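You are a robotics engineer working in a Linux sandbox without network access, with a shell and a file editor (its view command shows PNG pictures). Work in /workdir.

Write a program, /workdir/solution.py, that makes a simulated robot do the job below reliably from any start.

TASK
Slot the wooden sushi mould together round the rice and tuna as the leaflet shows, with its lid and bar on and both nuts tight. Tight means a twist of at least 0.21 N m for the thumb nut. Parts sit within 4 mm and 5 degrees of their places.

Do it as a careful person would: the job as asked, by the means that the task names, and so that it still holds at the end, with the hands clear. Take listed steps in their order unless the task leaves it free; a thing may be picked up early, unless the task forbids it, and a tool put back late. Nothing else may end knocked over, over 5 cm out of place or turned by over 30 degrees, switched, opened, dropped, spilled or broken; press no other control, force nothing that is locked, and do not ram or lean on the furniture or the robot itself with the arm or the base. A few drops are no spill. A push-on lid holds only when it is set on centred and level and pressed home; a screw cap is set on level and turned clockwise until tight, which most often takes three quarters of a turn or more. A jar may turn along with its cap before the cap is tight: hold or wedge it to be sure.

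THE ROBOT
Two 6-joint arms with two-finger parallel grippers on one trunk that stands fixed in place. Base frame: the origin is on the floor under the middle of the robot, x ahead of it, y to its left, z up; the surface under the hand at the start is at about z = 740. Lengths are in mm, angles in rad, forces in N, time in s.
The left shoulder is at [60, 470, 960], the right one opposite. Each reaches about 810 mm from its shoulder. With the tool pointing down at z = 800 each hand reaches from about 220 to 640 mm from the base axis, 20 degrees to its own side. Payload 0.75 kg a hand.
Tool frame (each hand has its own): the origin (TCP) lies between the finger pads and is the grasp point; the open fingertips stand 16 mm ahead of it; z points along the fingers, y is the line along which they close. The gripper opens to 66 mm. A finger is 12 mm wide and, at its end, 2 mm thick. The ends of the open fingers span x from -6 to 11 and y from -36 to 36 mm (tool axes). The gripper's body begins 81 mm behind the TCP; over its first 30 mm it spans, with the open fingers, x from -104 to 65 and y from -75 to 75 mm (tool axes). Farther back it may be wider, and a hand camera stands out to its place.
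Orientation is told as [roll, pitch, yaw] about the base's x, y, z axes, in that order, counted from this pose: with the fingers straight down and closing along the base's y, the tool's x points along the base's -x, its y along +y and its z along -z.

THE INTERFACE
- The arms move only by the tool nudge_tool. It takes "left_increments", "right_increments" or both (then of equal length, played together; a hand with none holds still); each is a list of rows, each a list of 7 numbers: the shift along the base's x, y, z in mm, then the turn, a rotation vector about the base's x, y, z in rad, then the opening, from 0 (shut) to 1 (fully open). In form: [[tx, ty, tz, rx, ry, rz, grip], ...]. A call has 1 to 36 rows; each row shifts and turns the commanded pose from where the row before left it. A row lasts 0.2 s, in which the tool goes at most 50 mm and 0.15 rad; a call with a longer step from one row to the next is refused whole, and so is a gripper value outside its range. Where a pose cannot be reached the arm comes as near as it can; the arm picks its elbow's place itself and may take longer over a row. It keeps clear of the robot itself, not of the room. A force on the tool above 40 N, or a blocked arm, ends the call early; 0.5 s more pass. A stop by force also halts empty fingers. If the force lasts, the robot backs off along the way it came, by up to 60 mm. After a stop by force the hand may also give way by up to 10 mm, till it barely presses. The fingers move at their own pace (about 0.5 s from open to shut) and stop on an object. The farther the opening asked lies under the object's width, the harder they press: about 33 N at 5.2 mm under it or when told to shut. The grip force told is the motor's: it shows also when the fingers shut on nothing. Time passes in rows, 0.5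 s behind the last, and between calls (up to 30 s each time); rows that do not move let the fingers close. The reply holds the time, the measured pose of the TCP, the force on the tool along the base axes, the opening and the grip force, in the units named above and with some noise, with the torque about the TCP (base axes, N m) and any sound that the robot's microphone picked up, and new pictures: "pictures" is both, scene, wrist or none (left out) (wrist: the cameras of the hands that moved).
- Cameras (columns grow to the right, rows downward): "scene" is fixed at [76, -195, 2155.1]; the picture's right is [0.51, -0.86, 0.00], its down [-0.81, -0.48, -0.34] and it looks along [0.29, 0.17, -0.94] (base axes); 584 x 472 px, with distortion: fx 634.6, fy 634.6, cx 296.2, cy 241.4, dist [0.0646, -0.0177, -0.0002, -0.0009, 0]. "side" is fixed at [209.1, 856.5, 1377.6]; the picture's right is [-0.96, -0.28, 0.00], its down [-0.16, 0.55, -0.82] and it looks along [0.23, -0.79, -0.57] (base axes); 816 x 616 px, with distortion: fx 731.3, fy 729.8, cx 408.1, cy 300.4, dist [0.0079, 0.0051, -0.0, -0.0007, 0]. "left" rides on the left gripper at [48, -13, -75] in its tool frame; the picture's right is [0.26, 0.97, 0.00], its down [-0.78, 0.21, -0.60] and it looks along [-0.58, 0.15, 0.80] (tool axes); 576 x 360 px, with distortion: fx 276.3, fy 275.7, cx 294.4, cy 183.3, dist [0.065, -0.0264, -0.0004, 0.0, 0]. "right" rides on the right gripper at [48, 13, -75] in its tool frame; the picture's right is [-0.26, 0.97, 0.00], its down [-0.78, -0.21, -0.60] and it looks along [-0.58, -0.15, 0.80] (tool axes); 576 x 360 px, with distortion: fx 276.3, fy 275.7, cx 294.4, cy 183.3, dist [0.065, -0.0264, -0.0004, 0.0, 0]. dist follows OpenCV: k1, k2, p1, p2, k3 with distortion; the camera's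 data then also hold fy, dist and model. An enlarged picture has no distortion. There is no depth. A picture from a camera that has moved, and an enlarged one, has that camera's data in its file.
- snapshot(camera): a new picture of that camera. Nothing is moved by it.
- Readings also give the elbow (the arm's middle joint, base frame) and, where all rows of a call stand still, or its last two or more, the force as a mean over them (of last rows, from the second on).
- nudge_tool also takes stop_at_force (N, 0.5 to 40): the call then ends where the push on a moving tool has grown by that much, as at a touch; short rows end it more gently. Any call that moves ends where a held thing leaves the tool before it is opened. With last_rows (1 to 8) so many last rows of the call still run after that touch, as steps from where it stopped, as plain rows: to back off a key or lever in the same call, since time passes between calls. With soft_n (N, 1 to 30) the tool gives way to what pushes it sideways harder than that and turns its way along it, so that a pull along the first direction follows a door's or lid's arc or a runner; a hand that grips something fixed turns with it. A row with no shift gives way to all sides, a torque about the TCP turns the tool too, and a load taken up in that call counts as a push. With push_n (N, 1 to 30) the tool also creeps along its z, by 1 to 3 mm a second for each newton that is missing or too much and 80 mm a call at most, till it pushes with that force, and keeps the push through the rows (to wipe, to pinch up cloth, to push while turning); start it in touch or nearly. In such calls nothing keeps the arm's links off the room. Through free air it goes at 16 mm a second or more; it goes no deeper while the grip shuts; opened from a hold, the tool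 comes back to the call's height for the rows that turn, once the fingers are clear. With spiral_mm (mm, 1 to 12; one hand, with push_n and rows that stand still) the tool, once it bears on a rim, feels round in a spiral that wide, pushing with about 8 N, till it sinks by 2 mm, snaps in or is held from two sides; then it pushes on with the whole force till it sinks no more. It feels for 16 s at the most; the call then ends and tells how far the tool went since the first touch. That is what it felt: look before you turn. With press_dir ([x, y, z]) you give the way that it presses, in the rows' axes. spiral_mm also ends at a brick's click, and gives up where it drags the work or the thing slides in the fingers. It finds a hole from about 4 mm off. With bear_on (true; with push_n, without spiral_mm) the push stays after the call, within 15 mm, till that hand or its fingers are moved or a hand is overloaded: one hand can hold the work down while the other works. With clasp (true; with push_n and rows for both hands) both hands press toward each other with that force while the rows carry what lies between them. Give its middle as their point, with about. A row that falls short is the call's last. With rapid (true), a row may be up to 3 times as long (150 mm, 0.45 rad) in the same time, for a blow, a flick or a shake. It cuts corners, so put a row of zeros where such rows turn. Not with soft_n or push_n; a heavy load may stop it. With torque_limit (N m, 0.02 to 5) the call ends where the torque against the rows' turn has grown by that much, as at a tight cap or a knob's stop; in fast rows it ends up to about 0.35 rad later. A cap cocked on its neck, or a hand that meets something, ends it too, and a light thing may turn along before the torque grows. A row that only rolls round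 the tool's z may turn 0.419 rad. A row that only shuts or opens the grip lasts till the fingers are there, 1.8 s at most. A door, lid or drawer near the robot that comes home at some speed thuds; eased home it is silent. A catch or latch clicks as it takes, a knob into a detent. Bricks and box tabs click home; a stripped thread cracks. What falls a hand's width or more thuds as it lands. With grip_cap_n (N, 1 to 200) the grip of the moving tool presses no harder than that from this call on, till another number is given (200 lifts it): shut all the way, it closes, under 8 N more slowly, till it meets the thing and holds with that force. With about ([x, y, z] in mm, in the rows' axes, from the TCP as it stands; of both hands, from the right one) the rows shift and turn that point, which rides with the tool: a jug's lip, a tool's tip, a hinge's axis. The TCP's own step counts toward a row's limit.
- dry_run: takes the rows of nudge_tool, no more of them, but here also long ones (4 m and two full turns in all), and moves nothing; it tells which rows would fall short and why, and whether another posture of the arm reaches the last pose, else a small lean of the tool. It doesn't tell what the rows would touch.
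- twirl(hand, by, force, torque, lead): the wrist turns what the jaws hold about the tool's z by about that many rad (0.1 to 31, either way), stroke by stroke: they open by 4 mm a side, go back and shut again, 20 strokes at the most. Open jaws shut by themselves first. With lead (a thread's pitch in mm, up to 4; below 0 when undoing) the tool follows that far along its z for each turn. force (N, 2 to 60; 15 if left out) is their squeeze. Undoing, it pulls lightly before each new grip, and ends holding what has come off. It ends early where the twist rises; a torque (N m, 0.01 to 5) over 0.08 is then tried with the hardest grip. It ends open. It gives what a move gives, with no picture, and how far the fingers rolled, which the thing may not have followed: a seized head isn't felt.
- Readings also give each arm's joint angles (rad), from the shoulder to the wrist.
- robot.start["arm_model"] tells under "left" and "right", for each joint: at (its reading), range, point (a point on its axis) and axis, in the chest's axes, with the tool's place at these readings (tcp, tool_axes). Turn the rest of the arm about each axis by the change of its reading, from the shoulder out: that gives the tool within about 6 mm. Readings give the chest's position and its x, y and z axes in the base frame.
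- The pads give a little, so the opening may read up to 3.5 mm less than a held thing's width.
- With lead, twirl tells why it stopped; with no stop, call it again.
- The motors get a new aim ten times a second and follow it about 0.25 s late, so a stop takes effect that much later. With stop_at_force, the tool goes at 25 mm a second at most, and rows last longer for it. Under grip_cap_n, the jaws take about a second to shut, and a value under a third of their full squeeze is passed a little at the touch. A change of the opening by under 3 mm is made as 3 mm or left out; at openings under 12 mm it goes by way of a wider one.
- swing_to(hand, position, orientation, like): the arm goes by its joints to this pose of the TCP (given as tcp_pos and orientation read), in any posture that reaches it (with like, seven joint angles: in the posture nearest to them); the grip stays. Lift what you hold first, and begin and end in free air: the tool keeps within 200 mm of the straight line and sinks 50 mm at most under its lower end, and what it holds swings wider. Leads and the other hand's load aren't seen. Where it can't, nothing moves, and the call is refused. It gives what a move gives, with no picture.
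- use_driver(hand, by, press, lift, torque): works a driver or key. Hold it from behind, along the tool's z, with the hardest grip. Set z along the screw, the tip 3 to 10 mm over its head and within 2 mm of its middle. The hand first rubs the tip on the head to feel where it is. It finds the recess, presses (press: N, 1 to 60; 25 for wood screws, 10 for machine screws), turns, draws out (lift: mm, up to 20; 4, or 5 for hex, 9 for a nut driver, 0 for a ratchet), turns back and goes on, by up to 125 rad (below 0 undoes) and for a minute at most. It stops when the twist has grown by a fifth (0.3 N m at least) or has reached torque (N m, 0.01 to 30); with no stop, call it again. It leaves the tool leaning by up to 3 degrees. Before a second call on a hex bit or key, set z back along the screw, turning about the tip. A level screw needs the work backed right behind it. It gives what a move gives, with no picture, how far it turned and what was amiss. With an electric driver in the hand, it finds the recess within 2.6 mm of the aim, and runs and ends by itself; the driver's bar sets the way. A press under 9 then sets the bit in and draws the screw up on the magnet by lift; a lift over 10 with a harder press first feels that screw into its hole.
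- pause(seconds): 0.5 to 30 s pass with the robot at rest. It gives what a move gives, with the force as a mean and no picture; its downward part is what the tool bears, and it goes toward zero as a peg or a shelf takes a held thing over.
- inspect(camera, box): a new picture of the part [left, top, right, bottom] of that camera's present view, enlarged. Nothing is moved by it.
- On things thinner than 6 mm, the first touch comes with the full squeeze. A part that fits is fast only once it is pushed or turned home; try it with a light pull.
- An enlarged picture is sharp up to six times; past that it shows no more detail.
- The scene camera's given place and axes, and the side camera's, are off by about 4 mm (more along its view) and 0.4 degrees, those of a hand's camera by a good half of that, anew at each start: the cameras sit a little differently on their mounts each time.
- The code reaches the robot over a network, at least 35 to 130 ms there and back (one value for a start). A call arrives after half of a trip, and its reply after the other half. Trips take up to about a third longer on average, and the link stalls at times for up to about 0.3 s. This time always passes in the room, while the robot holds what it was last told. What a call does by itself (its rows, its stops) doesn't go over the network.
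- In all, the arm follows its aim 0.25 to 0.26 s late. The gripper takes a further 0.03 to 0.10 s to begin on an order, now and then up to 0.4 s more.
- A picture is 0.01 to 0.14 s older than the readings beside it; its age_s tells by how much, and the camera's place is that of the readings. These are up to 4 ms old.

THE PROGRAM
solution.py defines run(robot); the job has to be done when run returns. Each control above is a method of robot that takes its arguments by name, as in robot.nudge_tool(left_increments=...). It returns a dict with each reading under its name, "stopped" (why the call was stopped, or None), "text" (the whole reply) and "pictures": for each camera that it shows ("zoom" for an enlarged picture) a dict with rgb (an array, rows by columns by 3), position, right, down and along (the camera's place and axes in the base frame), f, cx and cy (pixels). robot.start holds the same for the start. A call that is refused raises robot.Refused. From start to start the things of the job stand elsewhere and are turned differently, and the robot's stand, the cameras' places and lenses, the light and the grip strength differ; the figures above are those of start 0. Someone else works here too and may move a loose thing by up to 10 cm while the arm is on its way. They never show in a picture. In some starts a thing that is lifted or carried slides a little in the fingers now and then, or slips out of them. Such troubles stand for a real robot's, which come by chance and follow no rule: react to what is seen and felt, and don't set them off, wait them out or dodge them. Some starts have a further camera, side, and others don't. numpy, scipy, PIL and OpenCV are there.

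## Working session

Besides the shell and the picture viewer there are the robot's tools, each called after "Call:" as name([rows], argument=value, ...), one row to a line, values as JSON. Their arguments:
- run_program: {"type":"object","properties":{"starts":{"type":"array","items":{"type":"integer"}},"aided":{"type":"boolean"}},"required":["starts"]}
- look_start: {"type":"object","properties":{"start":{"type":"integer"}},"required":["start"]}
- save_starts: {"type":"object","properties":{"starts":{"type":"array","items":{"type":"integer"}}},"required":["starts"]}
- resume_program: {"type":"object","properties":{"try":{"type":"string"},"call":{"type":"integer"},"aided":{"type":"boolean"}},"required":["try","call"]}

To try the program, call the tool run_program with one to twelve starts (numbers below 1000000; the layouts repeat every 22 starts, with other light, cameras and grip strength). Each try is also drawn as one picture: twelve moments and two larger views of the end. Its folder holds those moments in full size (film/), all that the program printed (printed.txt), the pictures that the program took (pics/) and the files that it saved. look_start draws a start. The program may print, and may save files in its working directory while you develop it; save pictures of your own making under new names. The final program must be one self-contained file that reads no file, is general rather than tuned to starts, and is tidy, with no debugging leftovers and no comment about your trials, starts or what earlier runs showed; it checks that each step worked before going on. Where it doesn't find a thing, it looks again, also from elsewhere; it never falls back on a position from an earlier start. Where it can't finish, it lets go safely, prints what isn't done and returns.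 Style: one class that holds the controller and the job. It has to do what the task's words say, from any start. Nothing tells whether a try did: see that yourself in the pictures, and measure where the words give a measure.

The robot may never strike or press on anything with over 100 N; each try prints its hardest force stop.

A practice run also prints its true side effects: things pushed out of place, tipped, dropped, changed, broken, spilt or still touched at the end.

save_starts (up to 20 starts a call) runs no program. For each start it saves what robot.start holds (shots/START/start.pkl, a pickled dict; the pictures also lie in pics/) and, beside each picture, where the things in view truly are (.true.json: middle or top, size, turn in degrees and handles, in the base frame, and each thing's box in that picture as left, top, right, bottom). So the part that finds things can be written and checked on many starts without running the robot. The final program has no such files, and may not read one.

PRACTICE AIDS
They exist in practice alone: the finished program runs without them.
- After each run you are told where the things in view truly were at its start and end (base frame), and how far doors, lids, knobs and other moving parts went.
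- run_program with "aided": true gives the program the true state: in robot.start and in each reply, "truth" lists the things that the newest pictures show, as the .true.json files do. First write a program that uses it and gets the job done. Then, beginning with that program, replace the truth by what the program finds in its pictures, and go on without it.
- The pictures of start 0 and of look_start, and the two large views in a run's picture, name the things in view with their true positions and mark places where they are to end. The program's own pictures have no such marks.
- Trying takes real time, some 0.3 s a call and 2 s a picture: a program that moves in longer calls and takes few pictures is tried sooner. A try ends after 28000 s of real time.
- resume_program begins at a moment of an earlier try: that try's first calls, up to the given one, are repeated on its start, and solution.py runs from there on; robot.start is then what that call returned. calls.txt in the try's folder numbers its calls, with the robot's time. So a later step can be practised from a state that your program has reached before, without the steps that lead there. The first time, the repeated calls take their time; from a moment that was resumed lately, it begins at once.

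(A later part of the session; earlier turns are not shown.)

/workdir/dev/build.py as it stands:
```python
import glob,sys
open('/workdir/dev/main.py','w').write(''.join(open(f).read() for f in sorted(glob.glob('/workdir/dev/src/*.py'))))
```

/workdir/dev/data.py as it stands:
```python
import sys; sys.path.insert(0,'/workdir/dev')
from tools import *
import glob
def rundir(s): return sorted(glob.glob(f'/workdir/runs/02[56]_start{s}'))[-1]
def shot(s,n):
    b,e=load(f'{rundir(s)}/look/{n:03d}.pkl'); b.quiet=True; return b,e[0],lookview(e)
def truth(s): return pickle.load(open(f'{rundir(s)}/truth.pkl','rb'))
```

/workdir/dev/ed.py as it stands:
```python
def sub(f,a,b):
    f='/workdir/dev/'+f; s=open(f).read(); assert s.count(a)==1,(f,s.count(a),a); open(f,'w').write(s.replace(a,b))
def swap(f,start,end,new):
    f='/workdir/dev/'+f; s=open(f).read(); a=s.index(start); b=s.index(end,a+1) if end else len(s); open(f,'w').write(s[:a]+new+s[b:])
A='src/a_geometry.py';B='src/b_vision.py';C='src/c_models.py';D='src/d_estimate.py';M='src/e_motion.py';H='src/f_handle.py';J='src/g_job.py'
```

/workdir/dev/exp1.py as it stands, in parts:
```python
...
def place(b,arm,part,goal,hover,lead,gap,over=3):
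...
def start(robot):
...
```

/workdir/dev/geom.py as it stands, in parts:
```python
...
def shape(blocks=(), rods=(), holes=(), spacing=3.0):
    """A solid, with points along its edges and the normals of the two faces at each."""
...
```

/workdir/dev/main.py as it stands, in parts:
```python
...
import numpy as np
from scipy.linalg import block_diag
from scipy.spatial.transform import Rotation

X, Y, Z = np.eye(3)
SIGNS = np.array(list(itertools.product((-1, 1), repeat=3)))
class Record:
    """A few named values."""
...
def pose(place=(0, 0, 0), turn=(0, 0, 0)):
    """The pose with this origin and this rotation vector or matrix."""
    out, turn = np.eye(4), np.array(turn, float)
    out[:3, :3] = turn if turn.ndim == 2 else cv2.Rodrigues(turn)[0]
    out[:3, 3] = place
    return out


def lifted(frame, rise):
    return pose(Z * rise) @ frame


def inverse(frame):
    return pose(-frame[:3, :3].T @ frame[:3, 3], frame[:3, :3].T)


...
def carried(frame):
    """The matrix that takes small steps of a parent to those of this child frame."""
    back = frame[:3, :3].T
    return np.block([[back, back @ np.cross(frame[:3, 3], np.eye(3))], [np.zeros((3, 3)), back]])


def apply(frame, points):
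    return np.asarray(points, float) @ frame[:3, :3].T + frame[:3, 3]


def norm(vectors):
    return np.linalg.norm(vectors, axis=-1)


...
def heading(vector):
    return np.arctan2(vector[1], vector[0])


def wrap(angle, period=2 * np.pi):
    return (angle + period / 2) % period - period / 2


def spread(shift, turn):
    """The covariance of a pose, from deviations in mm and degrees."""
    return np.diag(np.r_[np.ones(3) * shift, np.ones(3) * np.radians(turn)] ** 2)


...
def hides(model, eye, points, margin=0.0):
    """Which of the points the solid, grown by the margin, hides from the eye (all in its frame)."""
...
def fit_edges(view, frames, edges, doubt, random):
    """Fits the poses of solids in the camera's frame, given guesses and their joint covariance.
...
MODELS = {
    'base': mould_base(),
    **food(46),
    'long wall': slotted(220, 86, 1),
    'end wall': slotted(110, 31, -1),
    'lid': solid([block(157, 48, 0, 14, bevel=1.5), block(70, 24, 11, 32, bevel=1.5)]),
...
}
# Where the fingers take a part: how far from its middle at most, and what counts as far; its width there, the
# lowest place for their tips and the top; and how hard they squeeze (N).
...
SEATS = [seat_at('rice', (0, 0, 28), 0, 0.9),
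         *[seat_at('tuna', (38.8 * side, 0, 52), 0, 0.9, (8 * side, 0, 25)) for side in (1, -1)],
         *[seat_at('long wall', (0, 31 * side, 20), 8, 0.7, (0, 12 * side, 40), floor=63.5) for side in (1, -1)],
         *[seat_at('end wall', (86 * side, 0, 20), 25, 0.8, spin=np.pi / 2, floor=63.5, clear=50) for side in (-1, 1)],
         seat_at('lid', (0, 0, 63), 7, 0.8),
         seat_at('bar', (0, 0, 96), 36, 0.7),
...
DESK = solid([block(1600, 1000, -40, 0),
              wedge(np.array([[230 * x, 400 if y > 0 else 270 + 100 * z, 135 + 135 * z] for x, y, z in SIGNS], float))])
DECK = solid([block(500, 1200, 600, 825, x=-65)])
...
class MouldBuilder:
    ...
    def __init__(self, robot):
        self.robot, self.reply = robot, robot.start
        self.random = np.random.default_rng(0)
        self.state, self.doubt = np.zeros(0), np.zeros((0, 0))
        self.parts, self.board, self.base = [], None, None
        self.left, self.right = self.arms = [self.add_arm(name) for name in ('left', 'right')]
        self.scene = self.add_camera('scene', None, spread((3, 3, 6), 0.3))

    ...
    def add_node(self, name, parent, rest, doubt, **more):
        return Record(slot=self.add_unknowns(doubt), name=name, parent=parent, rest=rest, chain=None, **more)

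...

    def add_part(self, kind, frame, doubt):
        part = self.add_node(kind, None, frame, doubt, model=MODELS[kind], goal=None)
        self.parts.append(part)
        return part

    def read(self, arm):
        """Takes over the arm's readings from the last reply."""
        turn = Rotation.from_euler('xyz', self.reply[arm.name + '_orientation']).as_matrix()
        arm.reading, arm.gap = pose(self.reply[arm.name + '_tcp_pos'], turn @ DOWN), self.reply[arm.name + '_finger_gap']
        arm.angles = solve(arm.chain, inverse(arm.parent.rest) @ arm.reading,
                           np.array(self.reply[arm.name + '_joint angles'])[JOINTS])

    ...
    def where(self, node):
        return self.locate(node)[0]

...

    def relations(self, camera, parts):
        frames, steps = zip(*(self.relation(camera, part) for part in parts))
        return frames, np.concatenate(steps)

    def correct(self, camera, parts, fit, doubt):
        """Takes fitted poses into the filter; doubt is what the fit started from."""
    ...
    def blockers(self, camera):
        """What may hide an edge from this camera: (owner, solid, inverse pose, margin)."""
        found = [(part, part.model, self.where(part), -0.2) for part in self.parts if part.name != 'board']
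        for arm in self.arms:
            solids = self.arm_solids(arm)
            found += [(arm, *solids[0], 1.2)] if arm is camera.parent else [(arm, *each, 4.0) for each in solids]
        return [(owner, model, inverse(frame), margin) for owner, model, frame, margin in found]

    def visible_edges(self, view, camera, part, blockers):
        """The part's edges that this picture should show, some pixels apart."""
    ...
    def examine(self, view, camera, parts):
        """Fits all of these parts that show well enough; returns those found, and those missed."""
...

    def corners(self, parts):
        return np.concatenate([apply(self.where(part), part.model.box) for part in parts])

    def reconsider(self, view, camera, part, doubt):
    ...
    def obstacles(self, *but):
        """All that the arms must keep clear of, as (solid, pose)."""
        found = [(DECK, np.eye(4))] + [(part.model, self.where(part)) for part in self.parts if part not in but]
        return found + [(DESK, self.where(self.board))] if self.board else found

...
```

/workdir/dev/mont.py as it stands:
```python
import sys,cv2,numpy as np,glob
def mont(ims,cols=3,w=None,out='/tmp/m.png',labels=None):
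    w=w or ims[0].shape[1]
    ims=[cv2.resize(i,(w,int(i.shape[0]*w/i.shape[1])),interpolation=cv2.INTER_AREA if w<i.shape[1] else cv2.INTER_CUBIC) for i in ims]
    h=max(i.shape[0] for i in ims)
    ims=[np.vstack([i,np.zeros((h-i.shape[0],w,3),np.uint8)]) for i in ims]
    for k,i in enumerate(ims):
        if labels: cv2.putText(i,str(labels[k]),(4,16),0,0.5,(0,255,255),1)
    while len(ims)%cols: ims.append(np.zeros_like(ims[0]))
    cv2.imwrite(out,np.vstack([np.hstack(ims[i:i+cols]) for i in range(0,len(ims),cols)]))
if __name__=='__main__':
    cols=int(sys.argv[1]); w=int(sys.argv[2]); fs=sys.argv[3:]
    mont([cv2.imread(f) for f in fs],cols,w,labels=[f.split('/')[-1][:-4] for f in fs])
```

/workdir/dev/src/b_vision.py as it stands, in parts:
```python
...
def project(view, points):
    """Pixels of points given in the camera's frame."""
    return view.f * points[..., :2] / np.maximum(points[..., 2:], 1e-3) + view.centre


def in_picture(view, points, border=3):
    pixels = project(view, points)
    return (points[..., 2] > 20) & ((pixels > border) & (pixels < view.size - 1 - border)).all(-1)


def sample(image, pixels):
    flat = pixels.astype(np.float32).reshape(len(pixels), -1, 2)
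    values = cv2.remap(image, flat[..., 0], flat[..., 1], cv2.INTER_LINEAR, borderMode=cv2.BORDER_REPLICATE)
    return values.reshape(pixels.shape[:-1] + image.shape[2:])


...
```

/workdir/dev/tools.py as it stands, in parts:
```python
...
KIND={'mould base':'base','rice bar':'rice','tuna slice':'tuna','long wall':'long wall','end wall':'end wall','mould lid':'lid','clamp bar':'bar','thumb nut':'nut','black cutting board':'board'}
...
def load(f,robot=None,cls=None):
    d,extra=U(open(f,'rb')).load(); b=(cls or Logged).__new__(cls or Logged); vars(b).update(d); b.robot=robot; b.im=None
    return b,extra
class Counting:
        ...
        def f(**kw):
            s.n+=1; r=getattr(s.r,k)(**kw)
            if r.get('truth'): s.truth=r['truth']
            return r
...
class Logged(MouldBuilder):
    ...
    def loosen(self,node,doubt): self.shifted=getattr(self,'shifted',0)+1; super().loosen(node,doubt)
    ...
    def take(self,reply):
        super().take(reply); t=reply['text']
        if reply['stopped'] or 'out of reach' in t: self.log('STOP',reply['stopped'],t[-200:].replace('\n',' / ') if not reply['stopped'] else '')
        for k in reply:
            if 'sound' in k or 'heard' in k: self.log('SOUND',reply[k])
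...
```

View /tmp/m.png

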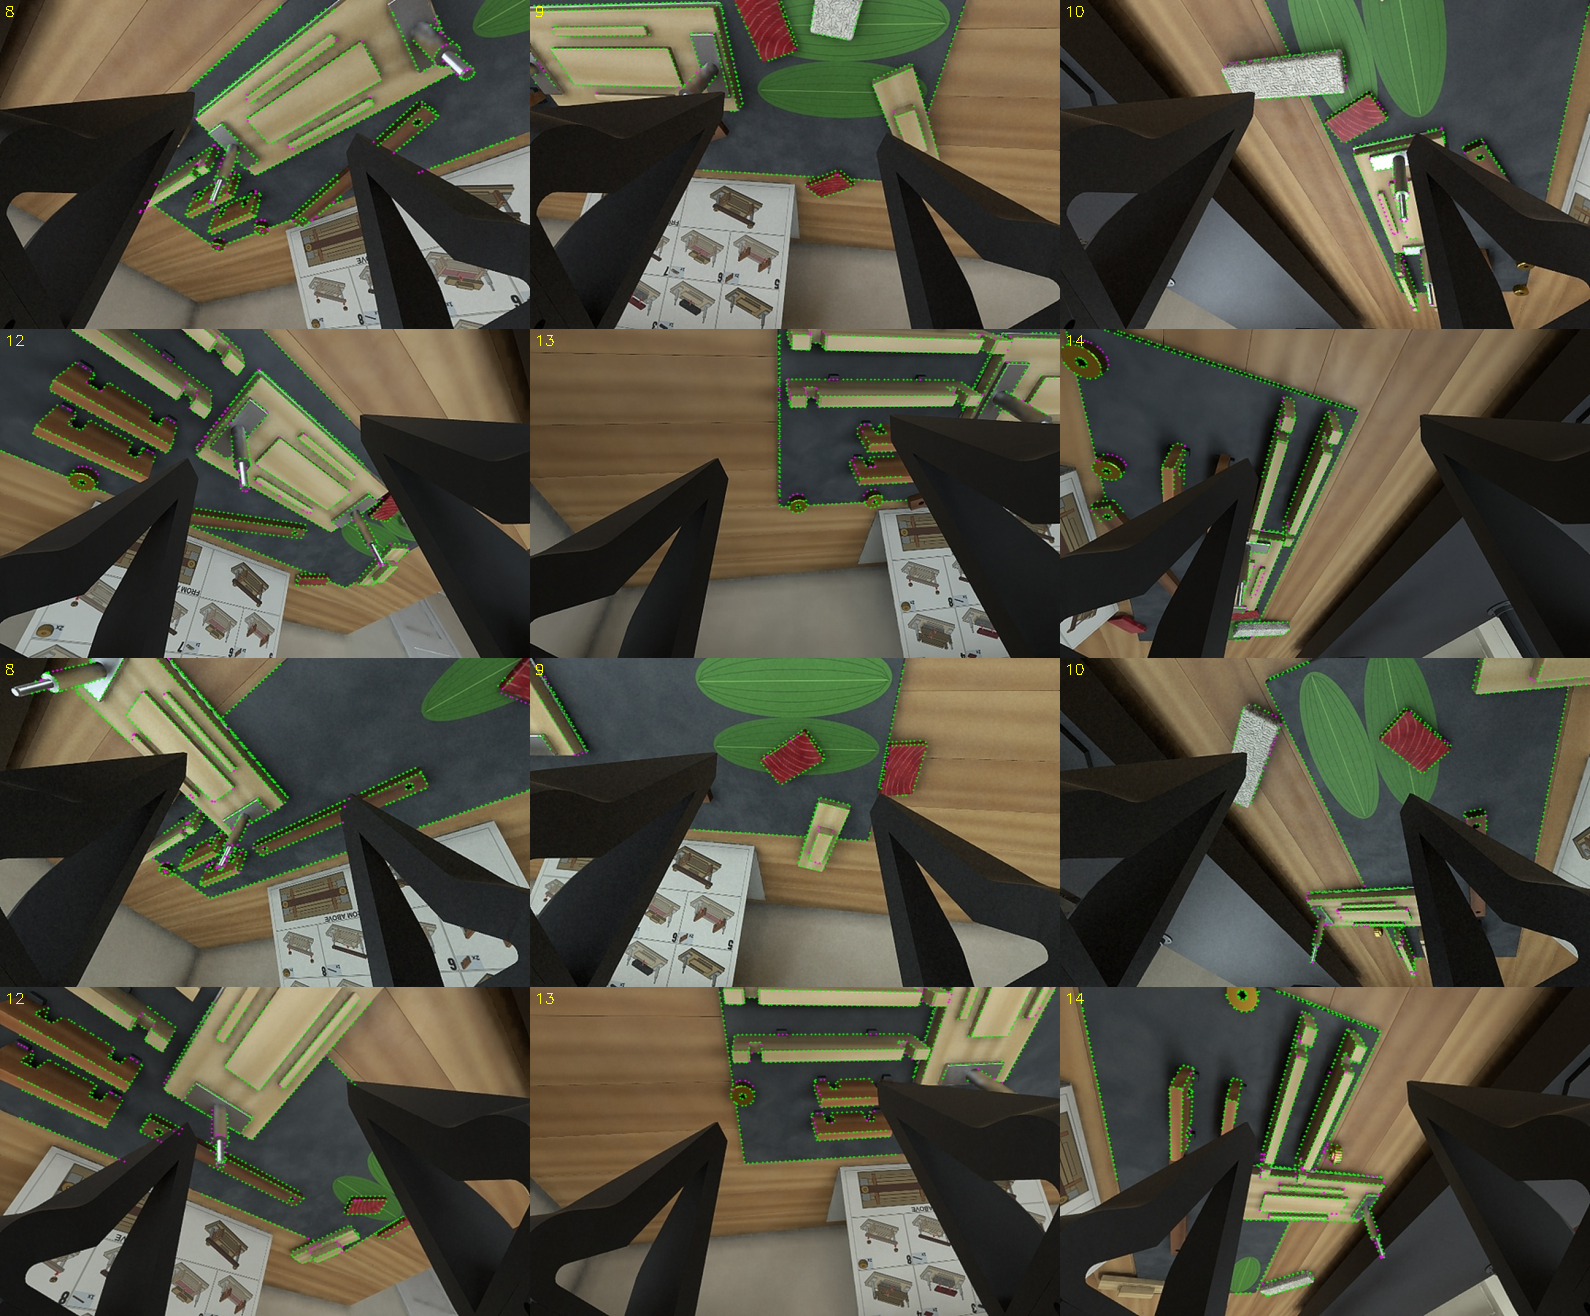

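```bash
cd /workdir/dev; cat >> src/b_vision.py <<'E'


# ------------------------------------------------------------------ finding a solid anywhere on the table

TABLE, CELL = 740.0, 2.0
GRID = np.stack(np.meshgrid(np.arange(170, 800, CELL), np.arange(-650, 650, CELL)), -1)


def from_above(view, frame, image, height):
    """The picture's values over the cells of the table, for what lies at this height; zero outside it."""
    points = apply(inverse(frame), np.dstack([GRID, np.full(GRID.shape[:2], TABLE + height)]))
    return sample(image, project(view, points)) * in_picture(view, points, 0)


def blots(likeness, length, width, rounded):
    """Where the map is high inside an outline of this size and low round it, as (score, x, y, turn), best first."""
    half = np.hypot(length, width) / 2 + 10
    x, y = np.meshgrid(*[np.arange(-(half // CELL), half // CELL + 1) * CELL] * 2)
    turns = np.linspace(0, np.pi, 1 if rounded else int(np.clip(2 * length / min(width, 20), 12, 60)), endpoint=False)
    scores = []
    for turn in turns:
        along, across = x * np.cos(turn) + y * np.sin(turn), y * np.cos(turn) - x * np.sin(turn)
        ends, flanks = (np.hypot(x, y) - length / 2,) * 2 if rounded else (abs(along) - length / 2, abs(across) - width / 2)
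        outside = np.maximum(ends, flanks)
        rim = (outside > 1) & (outside < 9)
        inner, *outer = (mask / mask.sum() for mask in (outside < -1, rim & (ends >= flanks), rim & (flanks >= ends)))
        scores.append(cv2.filter2D(likeness, -1, inner - 0.3 * outer[0] - 0.5 * outer[1], borderType=cv2.BORDER_CONSTANT))
    best, turn = np.max(scores, 0), turns[np.argmax(scores, 0)]
    peaks = (best == cv2.dilate(best, np.ones((11, 11)))) & (best > 0.05)
    return sorted(zip(best[peaks], *GRID[peaks].T, turn[peaks]), reverse=True)[:4]
E
cat > det1.py <<'E'
from data import *
np.set_printoptions(precision=2)
LOOK={'board':(9,(-0.75,-0.25,-0.5)),'base':(20,(.4,-.11,-.1)),'bar':(14,(-.64,.1,0)),'rice':(24,(.7,-.22,-.42)),'lid':(14,(.27,-.08,-.04)),'long wall':(50,(.55,-.12,-.14)),'end wall':(50,(-.1,.15,.17)),'tuna':(11,(-.8,.83,.05)),'nut':(16,(-.9,.08,.78))}
def like(v,table,c):
    c=np.array(c); tol=np.array([.2,.025,.06])+np.abs(c)*np.array([.2,.2,.2])
    return (1/(1+(((v.image-table-c)/tol)**2).sum(2)/3)**2).astype(np.float32)
for s in range(22):
    b,c,v=shot(s,2); T,_=truth(s); F=v.frame
    ok=from_above(v,F,np.ones(v.image.shape[:2],np.float32),0)>.9
    O=np.dstack([from_above(v,F,v.image[...,i],0) for i in range(3)]); m=ok&(GRID[...,0]<700)&(GRID[...,0]>200)
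    px=O[m]; warm=px[px[:,2]>np.percentile(px[:,2],50)]; table=np.median(warm,0)
    out=[]; t0=time.time()
    for k,(h,col) in LOOK.items():
        L=from_above(v,F,like(v,table,col),h+5*(k!='board')).astype(np.float32); M=MODELS[k]
        C=blots(L,*M.size[:2],k=='nut'); Q=[t for t in T if KIND.get(t['name'])==k]
        d=[min(norm(np.array(t['centre'][:2])-c[1:3]) for t in Q) for c in C]
        out.append(k[:3]+' '+' '.join(f"{c[0]*100:.0f}"+('*' if e<12 else '+' if e<25 else '') for c,e in zip(C[:len(Q)+1],d)))
    print(s,' | '.join(out),round(time.time()-t0,1))
E
python build.py; python det1.py
```

```text
0 boa 37* 33 | bas 45* 39 | bar 27* 26+ | ric 67* 54 | lid 41 34 | lon 55* 54 52 | end 56* 50* 13+ | tun 56* 52* 14 | nut 40* 36* 2.5
1 boa 47* 45 | bas 52* 51+ | bar 30* 29+ | ric 91* 54 | lid 47* 30 | lon 66* 65* 62+ | end 67* 61* 20 | tun 65* 61* | nut 40+ 26* 2.4
2 boa 42+ 37 | bas 46+ 21 | bar 25* 24 | ric 71+ 51 | lid 38+ 38 | lon 61* 57* 57 | end 60* 59* 14 | tun 54+ 34+ | nut 34+ 17* 2.3
3 boa 44* 39 | bas 46* 29+ | bar 36* 34+ | ric 83* 57 | lid 43* 37 | lon 66* 65* 62 | end 70* 67* 14 | tun 65* 56* | nut 51* 37* 2.3
4 boa 38* 34 | bas 36+ 25 | bar 39* 38+ | ric 76* 52 | lid 31 29 | lon 56* 53 53 | end 53* 48* 13+ | tun 49* 47* | nut 44* 23+ 2.3
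5 boa 31+ 30 | bas 44+ 25 | bar 22+ 21 | ric 69* 52 | lid 32+ 27 | lon 60+ 57 57+ | end 58* 53* 13 | tun 50+ 45* | nut 31+ 28* 2.3
6 boa 40* 35 | bas 51* 25 | bar 49* 45+ | ric 77* 58 | lid 45* 30 | lon 65* 62 61 | end 75* 70* 15 | tun 64* 60* | nut 55* 50* 2.4
7 boa 39* 33 | bas 49* 21 | bar 18* 15 | ric 86* 22 | lid 41* 24 | lon 62* 62 57 | end 54* 41* 13 | tun 61* 40* | nut 54* 38* 2.4
8 boa 36* 31 | bas 53* 26 | bar 34* 32 | ric 82+ 54 | lid 39* 28 | lon 65* 62* 61+ | end 70* 69* 14 | tun 58* 57* | nut 62* 46* 2.3
9 boa 43* 42 | bas 55* 23 | bar 42* 38+ | ric 88* 50 | lid 51* 27 | lon 67* 66* 64+ | end 66* 58* 15 | tun 66* 33* | nut 43* 20* 2.3
10 boa 40+ 36 | bas 46+ 43 | bar 40+ 37 | ric 76+ 55 | lid 44+ 25 | lon 63+ 59* 57 | end 75+ 72+ 15 | tun 61+ | nut 57+ 53+ 2.4
11 boa 42+ 36 | bas 50+ 46+ | bar 37+ 35+ | ric 82* 53 | lid 42+ 42 | lon 64+ 61 60+ | end 70+ 70+ 15 | tun 61+ 60+ | nut 55+ 47* 2.4
12 boa 37* 32 | bas 46* 44 | bar 33* 31+ | ric 62* 50 | lid 36 34 | lon 62* 57 57+ | end 63* 61* 14 | tun 48* 34* | nut 55* 41* 2.4
13 boa 36* 31 | bas 50* 45 | bar 31* 29+ | ric 72* 56 | lid 37* 30 | lon 63* 58 58 | end 65* 64* 14 | tun 52* 46* | nut 46* 41* 2.4
14 boa 47* 43 | bas 52* 27 | bar 54* 48+ | ric 92* 51 | lid 55* 34 | lon 72* 67+ 67 | end 79* 73* 15+ | tun 70* 68* | nut 65+ 53* 2.5
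15 boa 37* 32 | bas 51* 20 | bar 42* 39+ | ric 86* 58 | lid 45* 23 | lon 63* 61 60* | end 70* 68* 15 | tun 63* 61* | nut 49* 40* 2.4
16 boa 40* 36 | bas 48* 43 | bar 31* 30+ | ric 66* 51 | lid 38 35* | lon 62* 58 57 | end 60* 58* 13 | tun 61* 56* | nut 35* 34* 2.4
17 boa 41* 38 | bas 47* 42 | bar 32* 30+ | ric 77* 54 | lid 49* 35 | lon 65* 61 59 | end 63* 60* 14 | tun 62* 58* | nut 56* 44* 2.4
18 boa 29* 29 | bas 52* 20 | bar 38* 36 | ric 77* 54 | lid 38* 31 | lon 62* 58 57 | end 66* 63* 15+ | tun 64* 41* | nut 47* 45* 2.4
19 boa 35* 31+ | bas 45* 21 | bar 37* 33+ | ric 65* 50 | lid 31 30 | lon 62* 59 58 | end 59* 55* 14 | tun 42* 38* | nut 46* 31* 2.4
20 boa 39* 34+ | bas 31+ 25+ | bar 23+ 19 | ric 75* 52 | lid 29 29* | lon 56* 54 54 | end 53* 49* 13+ | tun 48* 43* | nut 32+ 24* 2.5
21 boa 40* 36 | bas 49+ 45+ | bar 46+ 42+ | ric 81* 42 | lid 40* 27 | lon 60* 59* 58 | end 76* 69* 14 | tun 66* 61* | nut 47* 45+ 2.5
```

```bash
cd /workdir/dev; cp -r src src_v024; python - <<'E'
from ed import *
sub(A,"from scipy.linalg import block_diag\n","from scipy.linalg import block_diag\nfrom scipy.optimize import linprog\n")
swap(B,"def from_above","def blots",'''def from_above(view, frame, image, height):
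    """A picture's values over the cells of the table, for what lies at this height; zero outside it."""
    points = apply(inverse(frame), np.dstack([GRID, np.full(GRID.shape[:2], TABLE + height)]))
    return (sample(image.astype(np.float32), project(view, points)).T * in_picture(view, points, 0).T).T


def likeness(view, frame, free, colour):
    """How much (0 to 1) each free pixel has this colour, which is told against the table's."""
    cells = from_above(view, frame, view.image, 0)[(from_above(view, frame, free, 0) > 0.9) & (GRID[..., 0] < 700)]
    if len(cells) < 100:
        return 0 * free
    table = np.median(cells[cells[:, 2] >= np.percentile(cells[:, 2], 60)], 0)
    leeway = np.array([0.2, 0.025, 0.06]) + 0.2 * np.abs(colour)
    return free / (1 + (((view.image - table - colour) / leeway) ** 2).mean(2)) ** 2


''')
sub(B,"def blots(likeness, length","def blots(cells, length"); sub(B,"cv2.filter2D(likeness, -1","cv2.filter2D(cells, -1")
sub(C,"# Where the fingers take a part:",'''# How a part looks from above, largest first: its colour against the table's, the height of its widest face,
# and the turns about its length (in quarters) in which it may lie.
LOOKS = {kind: Record(colour=np.array(colour), top=top, lies=lies) for kind, (colour, top, lies) in {
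    'board': ((-0.75, -0.25, -0.5), 9, [0]), 'base': ((0.4, -0.11, -0.1), 20, [0]),
    'bar': ((-0.64, 0.1, 0), 14, [0, 1]), 'rice': ((0.7, -0.22, -0.42), 24, [0, 1]),
    'long wall': ((0.55, -0.12, -0.14), 50, [0, 1, -1]), 'lid': ((0.27, -0.08, -0.04), 14, [0, 2]),
    'end wall': ((-0.1, 0.15, 0.17), 50, [0, 1, -1]), 'tuna': ((-0.75, 0.75, 0.03), 11, [0]),
    'nut': ((-0.85, 0.08, 0.78), 16, [0, 1])}.items()}
# Where the fingers take a part:''')
sub(D,"""        self.parts, self.board, self.base = [], None, None
""","""        self.parts, self.clips, self.done = [], [], set()
        self.lost = [self.add_node(kind, None, np.eye(4), np.zeros((6, 6)), model=MODELS[kind], goal=None)
                     for kind in LOOKS for _ in range(max(1, sum(seat.kind == kind for seat in SEATS)))]
        self.board, self.base = self.lost[:2]
""")
swap(D,"    def add_part","    def read(",'')
sub(D,'''    def relations(self, camera''','''    def place(self, part, parent, frame, doubt):
        """Forgets where the part was, and takes it to have this pose on this parent."""
        part.parent, part.rest, self.state[part.slot] = parent, frame, 0
        self.doubt[part.slot] = self.doubt[:, part.slot] = 0
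        self.loosen(part, doubt)

    def relations(self, camera''')
sub(D,"""        found = [(part, part.model, self.where(part), -0.2) for part in self.parts if part.name != 'board']
""","""        found = [(part, part.model, self.where(part), -0.2) for part in self.parts if part is not self.board]
""")
sub(M,"if self.board else found","if self.board in self.parts else found")
open('src/d_search.py','w').write('''
    # -------------------------------------------------------------- searching

    def free_pixels(self, view, camera):
        """The pixels that show the table or the board, for all that is known."""
        frame, pixels = self.where(camera), np.dstack(np.meshgrid(*(np.arange(2, size, 4) for size in view.size)))
        rays = np.dstack([(pixels - view.centre) / view.f, np.ones(pixels.shape[:2])]).reshape(-1, 3) @ frame[:3, :3].T
        points = frame[:3, 3] + rays * (TABLE + 1 - frame[2, 3]) / rays[:, 2:].clip(max=-0.01)
        solids = [(model, back, margin + 1) for _, model, back, margin in self.blockers(camera)] + [(DECK, np.eye(4), 0)]
        solids += [(DESK, inverse(lifted(self.where(self.board), -15)), 0)] if self.board in self.parts else []
        hidden = np.any([hides(model, apply(back, frame[:3, 3]), apply(back, points), margin)
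                         for model, back, margin in solids], 0)
        return cv2.resize(1 - hidden.reshape(pixels.shape[:2]).astype(np.float32), tuple(view.size))

    def resting(self, part, frame):
        """The pose on the board, and its doubt, in which a part comes to rest from this level one."""
        frame = inverse(self.where(self.board)) @ frame
        points, middle = apply(frame, part.model.points), apply(frame, part.model.middle)
        heights = points[:, 2] - points[:, 2].min()
        floor = self.board.model.high[2] * (np.abs(points[:, :2]) < self.board.model.high[:2]).all(1) - heights
        levers = np.c_[np.ones(len(points)), (points - middle)[:, :2]]
        planes = np.array([linprog([1, *shift], -levers, -floor, bounds=[(None, None), (-1, 1), (-1, 1)]).x
                           for shift in 3 * SIGNS[:4, 1:]])
        steps = np.c_[np.zeros((4, 2)), planes[:, 0] - points[:, 2].min(), planes[:, 2], -planes[:, 1], np.zeros(4)]
        rest = pose(middle) @ pose(steps.mean(0)[:3], steps.mean(0)[3:]) @ pose(-middle) @ frame
        lean = 0.2 * norm(steps.mean(0)[3:])
        doubt = np.cov(steps.T) + spread((5, 5, 0.5 + 15 * lean), np.degrees(lean) + np.array([0.5, 0.5, 4]))
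        across = carried(pose(-middle) @ rest)
        return rest, across @ doubt @ across.T

    def candidates(self, view, camera, part):
        """Level poses in which the picture's colours may show the part, likeliest first."""
        look, frame, found = LOOKS[part.name], self.where(camera), []
        pixels = likeness(view, frame, self.free_pixels(view, camera), look.colour)
        for quarters in look.lies:
            lie = pose(turn=X * quarters * np.pi / 2)
            length, width, height = np.abs(lie[:3, :3] @ part.model.size)
            cells = from_above(view, frame, pixels, (height if quarters else look.top) + 5 * (part is not self.board))
            found += [(score, pose((x, y, TABLE + height / 2), Z * turn) @ lie @ pose(-part.model.middle))
                      for score, x, y, turn in blots(cells, length, width, part.name == 'nut' and not quarters)]
        found.sort(key=lambda each: -each[0])
        self.log('  candidates', part.name, [(round(float(s), 2), f[:2, 3].round().tolist(), round(f[2, 2])) for s, f in found[:4]])
        return [(score, frame) for score, frame in found[:6] if score > 0.5 * found[0][0]]

    def search(self, view, camera, part):
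        """Looks for a lost part in the picture, and checks the likely places in enlarged ones."""
        before, trials, near = self.where(part), [], None
        for score, frame in self.candidates(view, camera, part):
            if part in (self.board, self.base) and frame[:3, 0] @ (-Y if part is self.board else before[:3, 0]) < 0:
                frame = frame @ pose(turn=Z * np.pi)
            guess = (None, frame, spread((20, 20, 2), (0.2, 0.2, 3))) if part is self.board else (
                self.board, *self.resting(part, frame))
            self.place(part, *guess)
            if near is None or norm(frame[:3, 3] - near) > 25:
                near, close = frame[:3, 3], self.photograph(camera, self.corners([part], 25))
            edges = [self.visible_edges(close, camera, part, self.blockers(camera))]
            if len(edges[0]) >= 25:
                frames, steps = self.relations(camera, [part])
                doubt = steps @ self.doubt @ steps.T
                fit = fit_edges(close, frames, edges, doubt, self.random)
                self.note(close, camera, [part], frames, edges, fit)
                trials += [(fit.support[0] + 0.3 * score, guess, fit, doubt)] * int(fit.support[0] > 0.55)
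                if fit.support[0] > 0.85:
                    break
        if not trials:
            self.place(part, None, before, spread(0, 0))
            return
        _, guess, fit, doubt = max(trials, key=lambda trial: trial[0])
        self.place(part, *guess)
        self.correct(camera, [part], fit, doubt)
        self.log('FOUND', part.name, camera.name, apply(self.where(part), part.model.middle), 'support', fit.support[0])
        self.lost.remove(part)
        self.parts.append(part)

    def lose(self, part):
        self.log('LOST', part.name)
        self.parts.remove(part)
        self.lost = sorted([*self.lost, part], key=lambda each: list(LOOKS).index(each.name))

    def search_all(self, camera, points=None):
        """Corrects the known parts by a new picture, and looks in it for the lost ones."""
        view = self.photograph(camera, points)
        self.examine(view, camera, self.parts)
        for part in list(self.lost):
            if part is self.board or self.board in self.parts:
                self.search(view, camera, part)
''')
sub(D,'''    def corners(self, parts):
        return np.concatenate([apply(self.where(part), part.model.box) for part in parts])
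''','''    def corners(self, parts, margin=0):
        return np.concatenate([apply(self.where(part), part.model.box + margin * SIGNS) for part in parts])
''')
E
sed -i 's/def from_truth.*/def from_truth(self,truth=None):/' tools.py
cat > det2.py <<'E'
from data import *
from multiprocessing import Pool
class Off(Logged):
    def photograph(self,camera,points=None):
        if points is None or len(points)==4: return self.views[0]
        def q(v): p=apply(inverse(v.frame),points); return in_picture(v,p).mean()+v.f/2e4
        return max(self.views,key=q)
    def note(self,view,camera,parts,frames,edges,fit): self.notes.append(f'{fit.support[0]*100:.0f}/{len(edges[0])}')
    def log(self,*a):
        if a[0]=='FOUND': self.out.append(a[1][:3]+' '+','.join(self.notes)); 
        if 'cand' in a[0]: self.notes=[]
        if V: print(*a)
V=len(sys.argv)>1
def one(s):
    cv2.setNumThreads(1)
    st=pickle.load(open(f'/workdir/shots/{s}/start.pkl','rb')); b=Off(Record(start=st)); old=shot(s,2)[0]; b.take(old.reply)
    b.views=[shot(s,n)[2] for n in (2,3,4,5)]; b.out=[]; b.notes=[]; T,_=truth(s); t0=time.time()
    b.search_all(b.scene)
    E=[]
    for p in b.parts:
        c=apply(b.where(p),p.model.middle); t=min([t for t in T if KIND.get(t['name'])==p.name],key=lambda t:norm(c-t['centre']))
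        E.append((p.name,c-t['centre']+Z*3.5*(p is b.board),np.degrees(wrap(heading(b.where(p)[:,0])-np.radians(t['yaw']),np.pi))*(p.name!='nut'),np.degrees(np.arccos(min(1,b.where(p)[2,2]))),t['tilt']))
    g=np.median([e[1] for e in E],0)
    bad=[f'{n} {e-g} yaw{y:.0f} tilt{a:.0f}/{t}' for n,e,y,a,t in E if norm(e-g)>6 or abs(y)>3 or abs(a-t)>4]
    return f"{s} {time.time()-t0:.0f}s {' | '.join(b.out) if V or 1 else ''} LOST{[p.name for p in b.lost]} BAD{bad}"
if __name__=='__main__':
    with Pool(2) as p:
        for r in p.imap(one,[int(a) for a in sys.argv[1:]] or range(22)): print(r)
E
python build.py; export OMP_NUM_THREADS=1 OPENBLAS_NUM_THREADS=1; time python det2.py
```

```text
0 8s boa 68/259,66/262,67/260,68/256 | bas 65/417,62/420,21/420 | bar 40/126,29/125,74/131,56/132,33/138,50/141 | ric 89/50 | lon 74/120,47/121,44/121,29/116,28/119,30/116 | end 81/61,76/61 | end 78/61 | tun 84/47,74/46 | tun 73/46 | nut 71/27,66/26 | nut 62/26 LOST['long wall', 'lid'] BAD[]
1 8s boa 71/190,69/191,45/120,67/191 | bas 59/274,59/274,46/274,22/262 | bar 54/169,42/85,37/171,73/181,34/84,43/178 | ric 77/69,51/64,49/64 | lon 71/103,47/102,46/107,77/103,36/78,34/79 | lon 68/103,45/102,47/107,35/78,35/79,30/169 | lid 73/144,65/107,30/139,32/46,28/119,23/155 | end 72/76,79/74 | end 72/76 | tun 71/65,75/66 | tun 74/65 | nut 46/28,57/35,54/28,61/34 | nut 47/28,57/35 LOST[] BAD['nut [-0.2 -3.3  0.4] yaw-0 tilt16/28']
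2 8s boa 69/269,71/270,70/269,71/267 | bas 59/507,24/483 | bar 36/148,32/148,22/148,26/148,76/153,57/154 | ric 80/33,51/30,47/30 | lon 72/130,42/130,46/124,70/130,28/82,32/83 | lon 72/130,43/125,30/82,29/83,26/84,26/84 | end 74/72,71/71 | end 73/71 | tun 82/47,73/52 | tun 72/52 | nut 61/28 LOST['lid', 'nut'] BAD[]
3 8s boa 66/289,62/290,65/290,66/286 | bas 63/435,19/438,18/401 | bar 37/138,35/137,25/137,78/142,58/142,56/142 | ric 87/52 | lon 71/118,41/114,51/119,67/118,35/131,32/132 | lon 72/117,47/114,47/119,34/131,29/132,29/131 | end 75/65,72/64 | end 73/64 | tun 77/49,65/50 | tun 72/50 | nut 67/25,72/25 | nut 66/25 LOST['lid'] BAD[]
4 8s boa 66/296,67/291,42/287,62/293 | bas 65/411,43/419,21/422,22/424 | bar 42/147,37/146,30/148,78/152,52/152,29/123 | ric 88/52 | lon 32/130,23/131,70/128,45/129,34/132,39/133 | end 75/73,73/72 | end 72/72 | tun 70/49,73/47 | tun 73/49 | nut 62/26,71/28 | nut 59/26 LOST['long wall', 'lid'] BAD['nut [-1.3 -1.6 -0.2] yaw0 tilt6/0']
5 8s boa 67/267,44/265,47/260,44/261 | bas 66/433,23/424,21/422,17/296 | bar 43/126,34/125,26/126,34/143,73/131,56/131 | ric 84/54,55/50,54/48 | lon 67/123,44/123,47/120,31/127,29/128,25/130 | end 71/71,70/71 | end 71/70 | tun 80/48,61/50 | tun 63/50 | nut 62/26,65/26 | nut 60/26 LOST['long wall', 'lid'] BAD['rice [ 1.7  1.2 -1.4] yaw-0 tilt4/0']
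6 8s boa 69/305,71/310,71/308,71/303 | bas 59/425,18/394,22/414,19/414 | bar 43/124,29/125,42/125,74/129,55/128,55/130 | ric 83/54,61/51,56/51 | lon 78/163,44/162,47/166,78/163,37/132,32/132 | lon 73/163,48/162,51/165,38/132,32/132,36/134 | lid 31/75,46/57,72/61,76/87,27/68,21/95 | end 74/85,81/83 | end 79/85 | tun 75/47,79/51 | tun 73/47 | nut 80/35,76/37,32/31 | nut 71/37,35/31 LOST[] BAD['nut [ 0.2 -1.3 -0.2] yaw-0 tilt6/0']
7 8s boa 80/178,52/185,78/179,79/182 | bas 64/270 | bar 36/166,37/161,37/170,54/83,73/174,46/170 | ric 82/63,45/61,46/59 | lon 78/97,55/98,61/96,74/97,30/167,22/167 | lon 77/97,51/96,49/98,26/150,34/166,28/164 | lid 77/112,73/80,32/91,24/124,25/143,35/108 | end 71/75,72/50 | end 69/50 | tun 66/62,75/52 | tun 69/62 | nut 72/33,44/26,66/31 | nut 51/26,64/31 LOST[] BAD[]
8 8s boa 73/294,72/288,49/166,74/291 | bas 63/440,19/427 | bar 35/129,28/130,34/127,33/126,73/134,53/133 | ric 83/55,51/53,41/55,28/48 | lon 70/143,43/141,48/144,73/142,33/136,38/137 | lon 72/142,48/141,35/136,37/137,38/136,39/137 | end 75/73,78/72 | end 75/73 | tun 70/51,82/52 | tun 70/51 | nut 65/33,51/26,60/31 | nut 63/31 LOST['lid'] BAD[]
9 8s boa 74/185,72/188,73/185,56/187 | bas 63/279 | bar 44/84,43/83,38/171,60/88,48/87,47/177 | ric 80/67,48/63,43/64 | lon 75/100,49/100,57/101,77/101,40/165,34/160 | lon 76/101,54/100,51/101,39/165,34/160,33/167 | lid 71/140,67/104,27/42,26/137,25/117,34/71 | end 75/72,78/70 | end 75/70 | tun 76/57,76/65 | tun 76/65 | nut 48/27,60/34 | nut 60/27,68/34 LOST[] BAD['nut [ 4.3  1.2 -0. ] yaw-0 tilt15/30']
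10 8s boa 68/311,50/218,65/308,49/220 | bas 64/427,61/429 | bar 42/127,40/128,38/128,75/134,31/137,58/132 | ric 85/48 | lon 74/174,48/172,43/176,76/174,33/125,30/126 | lon 77/174,47/172,31/125,29/126,40/123,41/125 | lid 70/102,73/78,25/61,19/43,39/58,27/83 | end 80/89,78/91 | end 78/91 | tun 81/39 | nut 69/38,68/37,42/29,38/32 | nut 70/37,34/32 LOST['tuna'] BAD['lid [-7.8 -7.6 -0.8] yaw-1 tilt179/0']
11 8s boa 64/314,66/311,47/310,64/313 | bas 60/451,56/411,23/449,24/450 | bar 43/141,35/141,40/135,34/141,79/146,54/145 | ric 88/51 | lon 66/123,42/123,46/122,72/123,36/129,41/131 | lon 64/123,41/123,48/122,33/129,40/131,33/122 | end 78/69,76/68 | end 75/68 | tun 74/48,70/48 | tun 70/48 | nut 64/26,63/26 | nut 65/26 LOST['lid'] BAD[]
12 8s boa 66/260,67/263,47/265,65/257 | bas 61/445,35/441,41/450,22/448 | bar 51/129,42/136,42/128,39/129,73/131,43/133 | ric 85/51,45/47,46/47 | lon 70/121,37/122,43/120,34/130,31/132,32/128 | end 78/62,79/62 | end 76/62 | tun 70/49,72/45 | tun 73/45 | nut 65/27,60/25 | nut 63/25 LOST['long wall', 'lid'] BAD[]
13 8s boa 78/301,66/193,64/200,76/298 | bas 66/429,42/435 | bar 42/126,36/127,32/125,35/122,76/131,50/132 | ric 81/56,62/54,31/54 | lon 74/148,43/149,46/144,74/147,37/136,39/134 | lon 75/148,48/142,45/149,19/132,36/136,40/134 | end 78/75,77/74 | end 76/74 | tun 81/52,81/47 | tun 81/47 | nut 66/32,53/25,61/33,42/28 | nut 63/33,41/27 LOST['lid'] BAD[]
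14 8s boa 59/313,60/308,42/277,42/285 | bas 60/418,18/355,19/479 | bar 69/132,44/128,46/133,51/132,44/129,43/128 | ric 88/48 | lon 75/165,76/165,43/164,47/167,37/121,38/123 | lon 73/165,42/164,45/168,36/122,37/123,27/122 | lid 73/101,75/77,14/87,15/63,7/53,7/90 | end 77/85,74/85 | end 78/85 | tun 71/45,73/47 | tun 71/45 | nut 66/37,63/37,42/29 | nut 63/37 LOST[] BAD['lid [-6.4 -7.3  0.4] yaw-1 tilt180/0']
15 8s boa 78/326,59/334,55/317,78/321 | bas 62/413 | bar 45/124,37/123,73/129,32/123,55/128,56/130 | ric 85/64,56/62,54/59 | lon 70/137,47/137,52/129,28/160,31/163,32/163 | lid 77/133,68/101,18/95,23/90,44/87,34/64 | end 75/78,72/77 | end 70/77 | tun 74/63,83/58 | tun 69/63 | nut 63/29,37/25,59/29,42/26 | nut 62/29,40/26 LOST['long wall'] BAD[]
16 8s boa 66/267,66/267,46/268,66/264 | bas 66/499,40/480,23/482,18/288 | bar 37/146,33/146,32/146,24/148,76/151,54/151 | ric 86/58 | lon 69/127,42/128,46/127,25/144,31/146,34/141 | lon 26/144,29/146,36/141,37/143,74/128,43/128 | end 70/71,71/70 | end 74/71 | tun 79/53,78/53 | tun 77/53 | nut 72/28,72/27 | nut 73/27 LOST['lid'] BAD[]
17 8s boa 62/280,64/280,64/278,65/278 | bas 63/527,35/508,24/296 | bar 35/155,30/155,32/155,28/155,73/160,53/160 | ric 81/60,55/56,45/55 | lon 72/136,40/135,43/136,72/136 | lon 72/136,42/135,42/136,27/136,30/149,27/152 | lid 58/104,63/125,20/103,35/134,32/60,31/60 | end 75/75,72/74 | end 75/74 | tun 73/56,74/56 | tun 75/56 | nut 70/28,62/29 | nut 66/29,38/25 LOST[] BAD['lid [-0.7  1.  -2.8] yaw1 tilt12/21', 'nut [1.8 0.6 0.6] yaw0 tilt11/0']
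18 8s boa 55/292,77/295,57/292,42/290 | bas 69/429 | bar 46/122,28/121,34/123,32/143,79/127,54/126 | ric 85/53 | lon 71/146,44/144,43/148,79/145,39/133,34/133 | lon 73/146,50/144,38/148,41/128,36/129,38/133 | lid 41/52,32/70,42/53,39/53,31/71,71/110 | end 79/75,73/74 | end 77/74 | tun 73/50,81/35 | tun 74/50 | nut 71/31,72/32,40/28 | nut 72/31 LOST[] BAD[]
19 8s boa 72/283,72/280,73/280,51/270 | bas 68/450,21/326,21/333,22/325 | bar 49/126,39/127,36/123,33/121,69/130,50/132 | ric 82/58,51/52,43/51 | lon 69/131,42/131,50/123,29/117,28/120,23/91 | end 71/78,71/77 | end 73/77 | tun 72/50,69/53 | tun 71/53 | nut 57/28,57/25,63/27 | nut 61/28 LOST['long wall', 'lid'] BAD[]
20 8s boa 60/236,59/235,61/234,60/235 | bas 17/384,64/454,17/410,22/273 | bar 45/130,25/133,35/127,29/128,70/135,45/137 | ric 71/49,52/44,53/46 | lon 32/117,28/118,28/121,32/123,65/131,41/131 | end 70/77,66/77 | end 68/77 | tun 73/43,81/39 | tun 69/43 | nut 57/28,60/29 | nut 61/28 LOST['long wall', 'lid'] BAD['rice [-3.2  0.  -3.9] yaw0 tilt12/20']
21 8s boa 69/307,69/303,48/294,69/303 | bas 63/444,63/450,25/443 | bar 44/141,37/140,36/141,73/142,52/144,48/144 | ric 89/61 | lon 66/121,44/121,44/121,69/122,25/150,26/151 | lon 67/122,46/122,31/148,34/149,26/150,22/151 | lid 64/122,63/93,14/68,11/95,8/80,7/48 | end 70/70,71/70 | end 71/70 | tun 84/41,84/54 | tun 82/54 | nut 63/25 LOST['nut'] BAD[]
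real	1m27.215s
user	2m48.262s
sys	0m3.732s
```

```bash
cd /workdir/dev; export OMP_NUM_THREADS=1; python det2.py 0 | grep -E "lid|long" | cut -c1-200; cat > /tmp/t.py <<'E'
import sys; sys.path.insert(0,'/workdir/dev'); sys.argv=['x']
from det2 import *
ims=[]
for s in (0,19):
    st=pickle.load(open(f'/workdir/shots/{s}/start.pkl','rb')); b=Off(Record(start=st)); b.take(shot(s,2)[0].reply); b.views=[shot(s,n)[2] for n in (2,3,4,5)]; b.out=[]; b.notes=[]
    v=b.views[0]
    for p in b.lost[:2]: b.search(v,b.scene,p)
    fr=b.free_pixels(v,b.scene); ims.append((v.rgb[:,:,::-1]*(.4+.6*fr[...,None])).astype(np.uint8))
    for k in ('long wall','lid'): ims.append(cv2.cvtColor((255*likeness(v,b.where(b.scene),fr,LOOKS[k].colour)).astype(np.uint8),cv2.COLOR_GRAY2BGR))
mont(ims,3,530)
E
python /tmp/t.py
```

```text
  candidates long wall [(0.52, [416.0, -230.0], 1), (0.49, [416.0, -202.0], 1), (0.48, [414.0, -258.0], 1), (0.47, [616.0, 385.0], 0)]
FOUND long wall scene [ 416.1 -231.4  773.7] support 0.7394812709857914
  candidates long wall [(0.47, [610.0, 389.0], 0), (0.47, [642.0, 427.0], 0), (0.47, [586.0, 409.0], 0), (0.47, [618.0, 447.0], 0)]
  candidates lid [(0.42, [214.0, 572.0], -1), (0.41, [214.0, 572.0], 1), (0.32, [218.0, 214.0], -1), (0.32, [220.0, 218.0], 1)]
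0 8s boa 68/259,66/262,67/260,68/256 | bas 65/417,62/420,21/420 | bar 40/126,29/125,74/131,56/132,33/138,50/141 | ric 89/50 | lon 74/120,47/121,44/121,29/116,28/119,30/116 | end 81/61,76/61 | end 78/6
```

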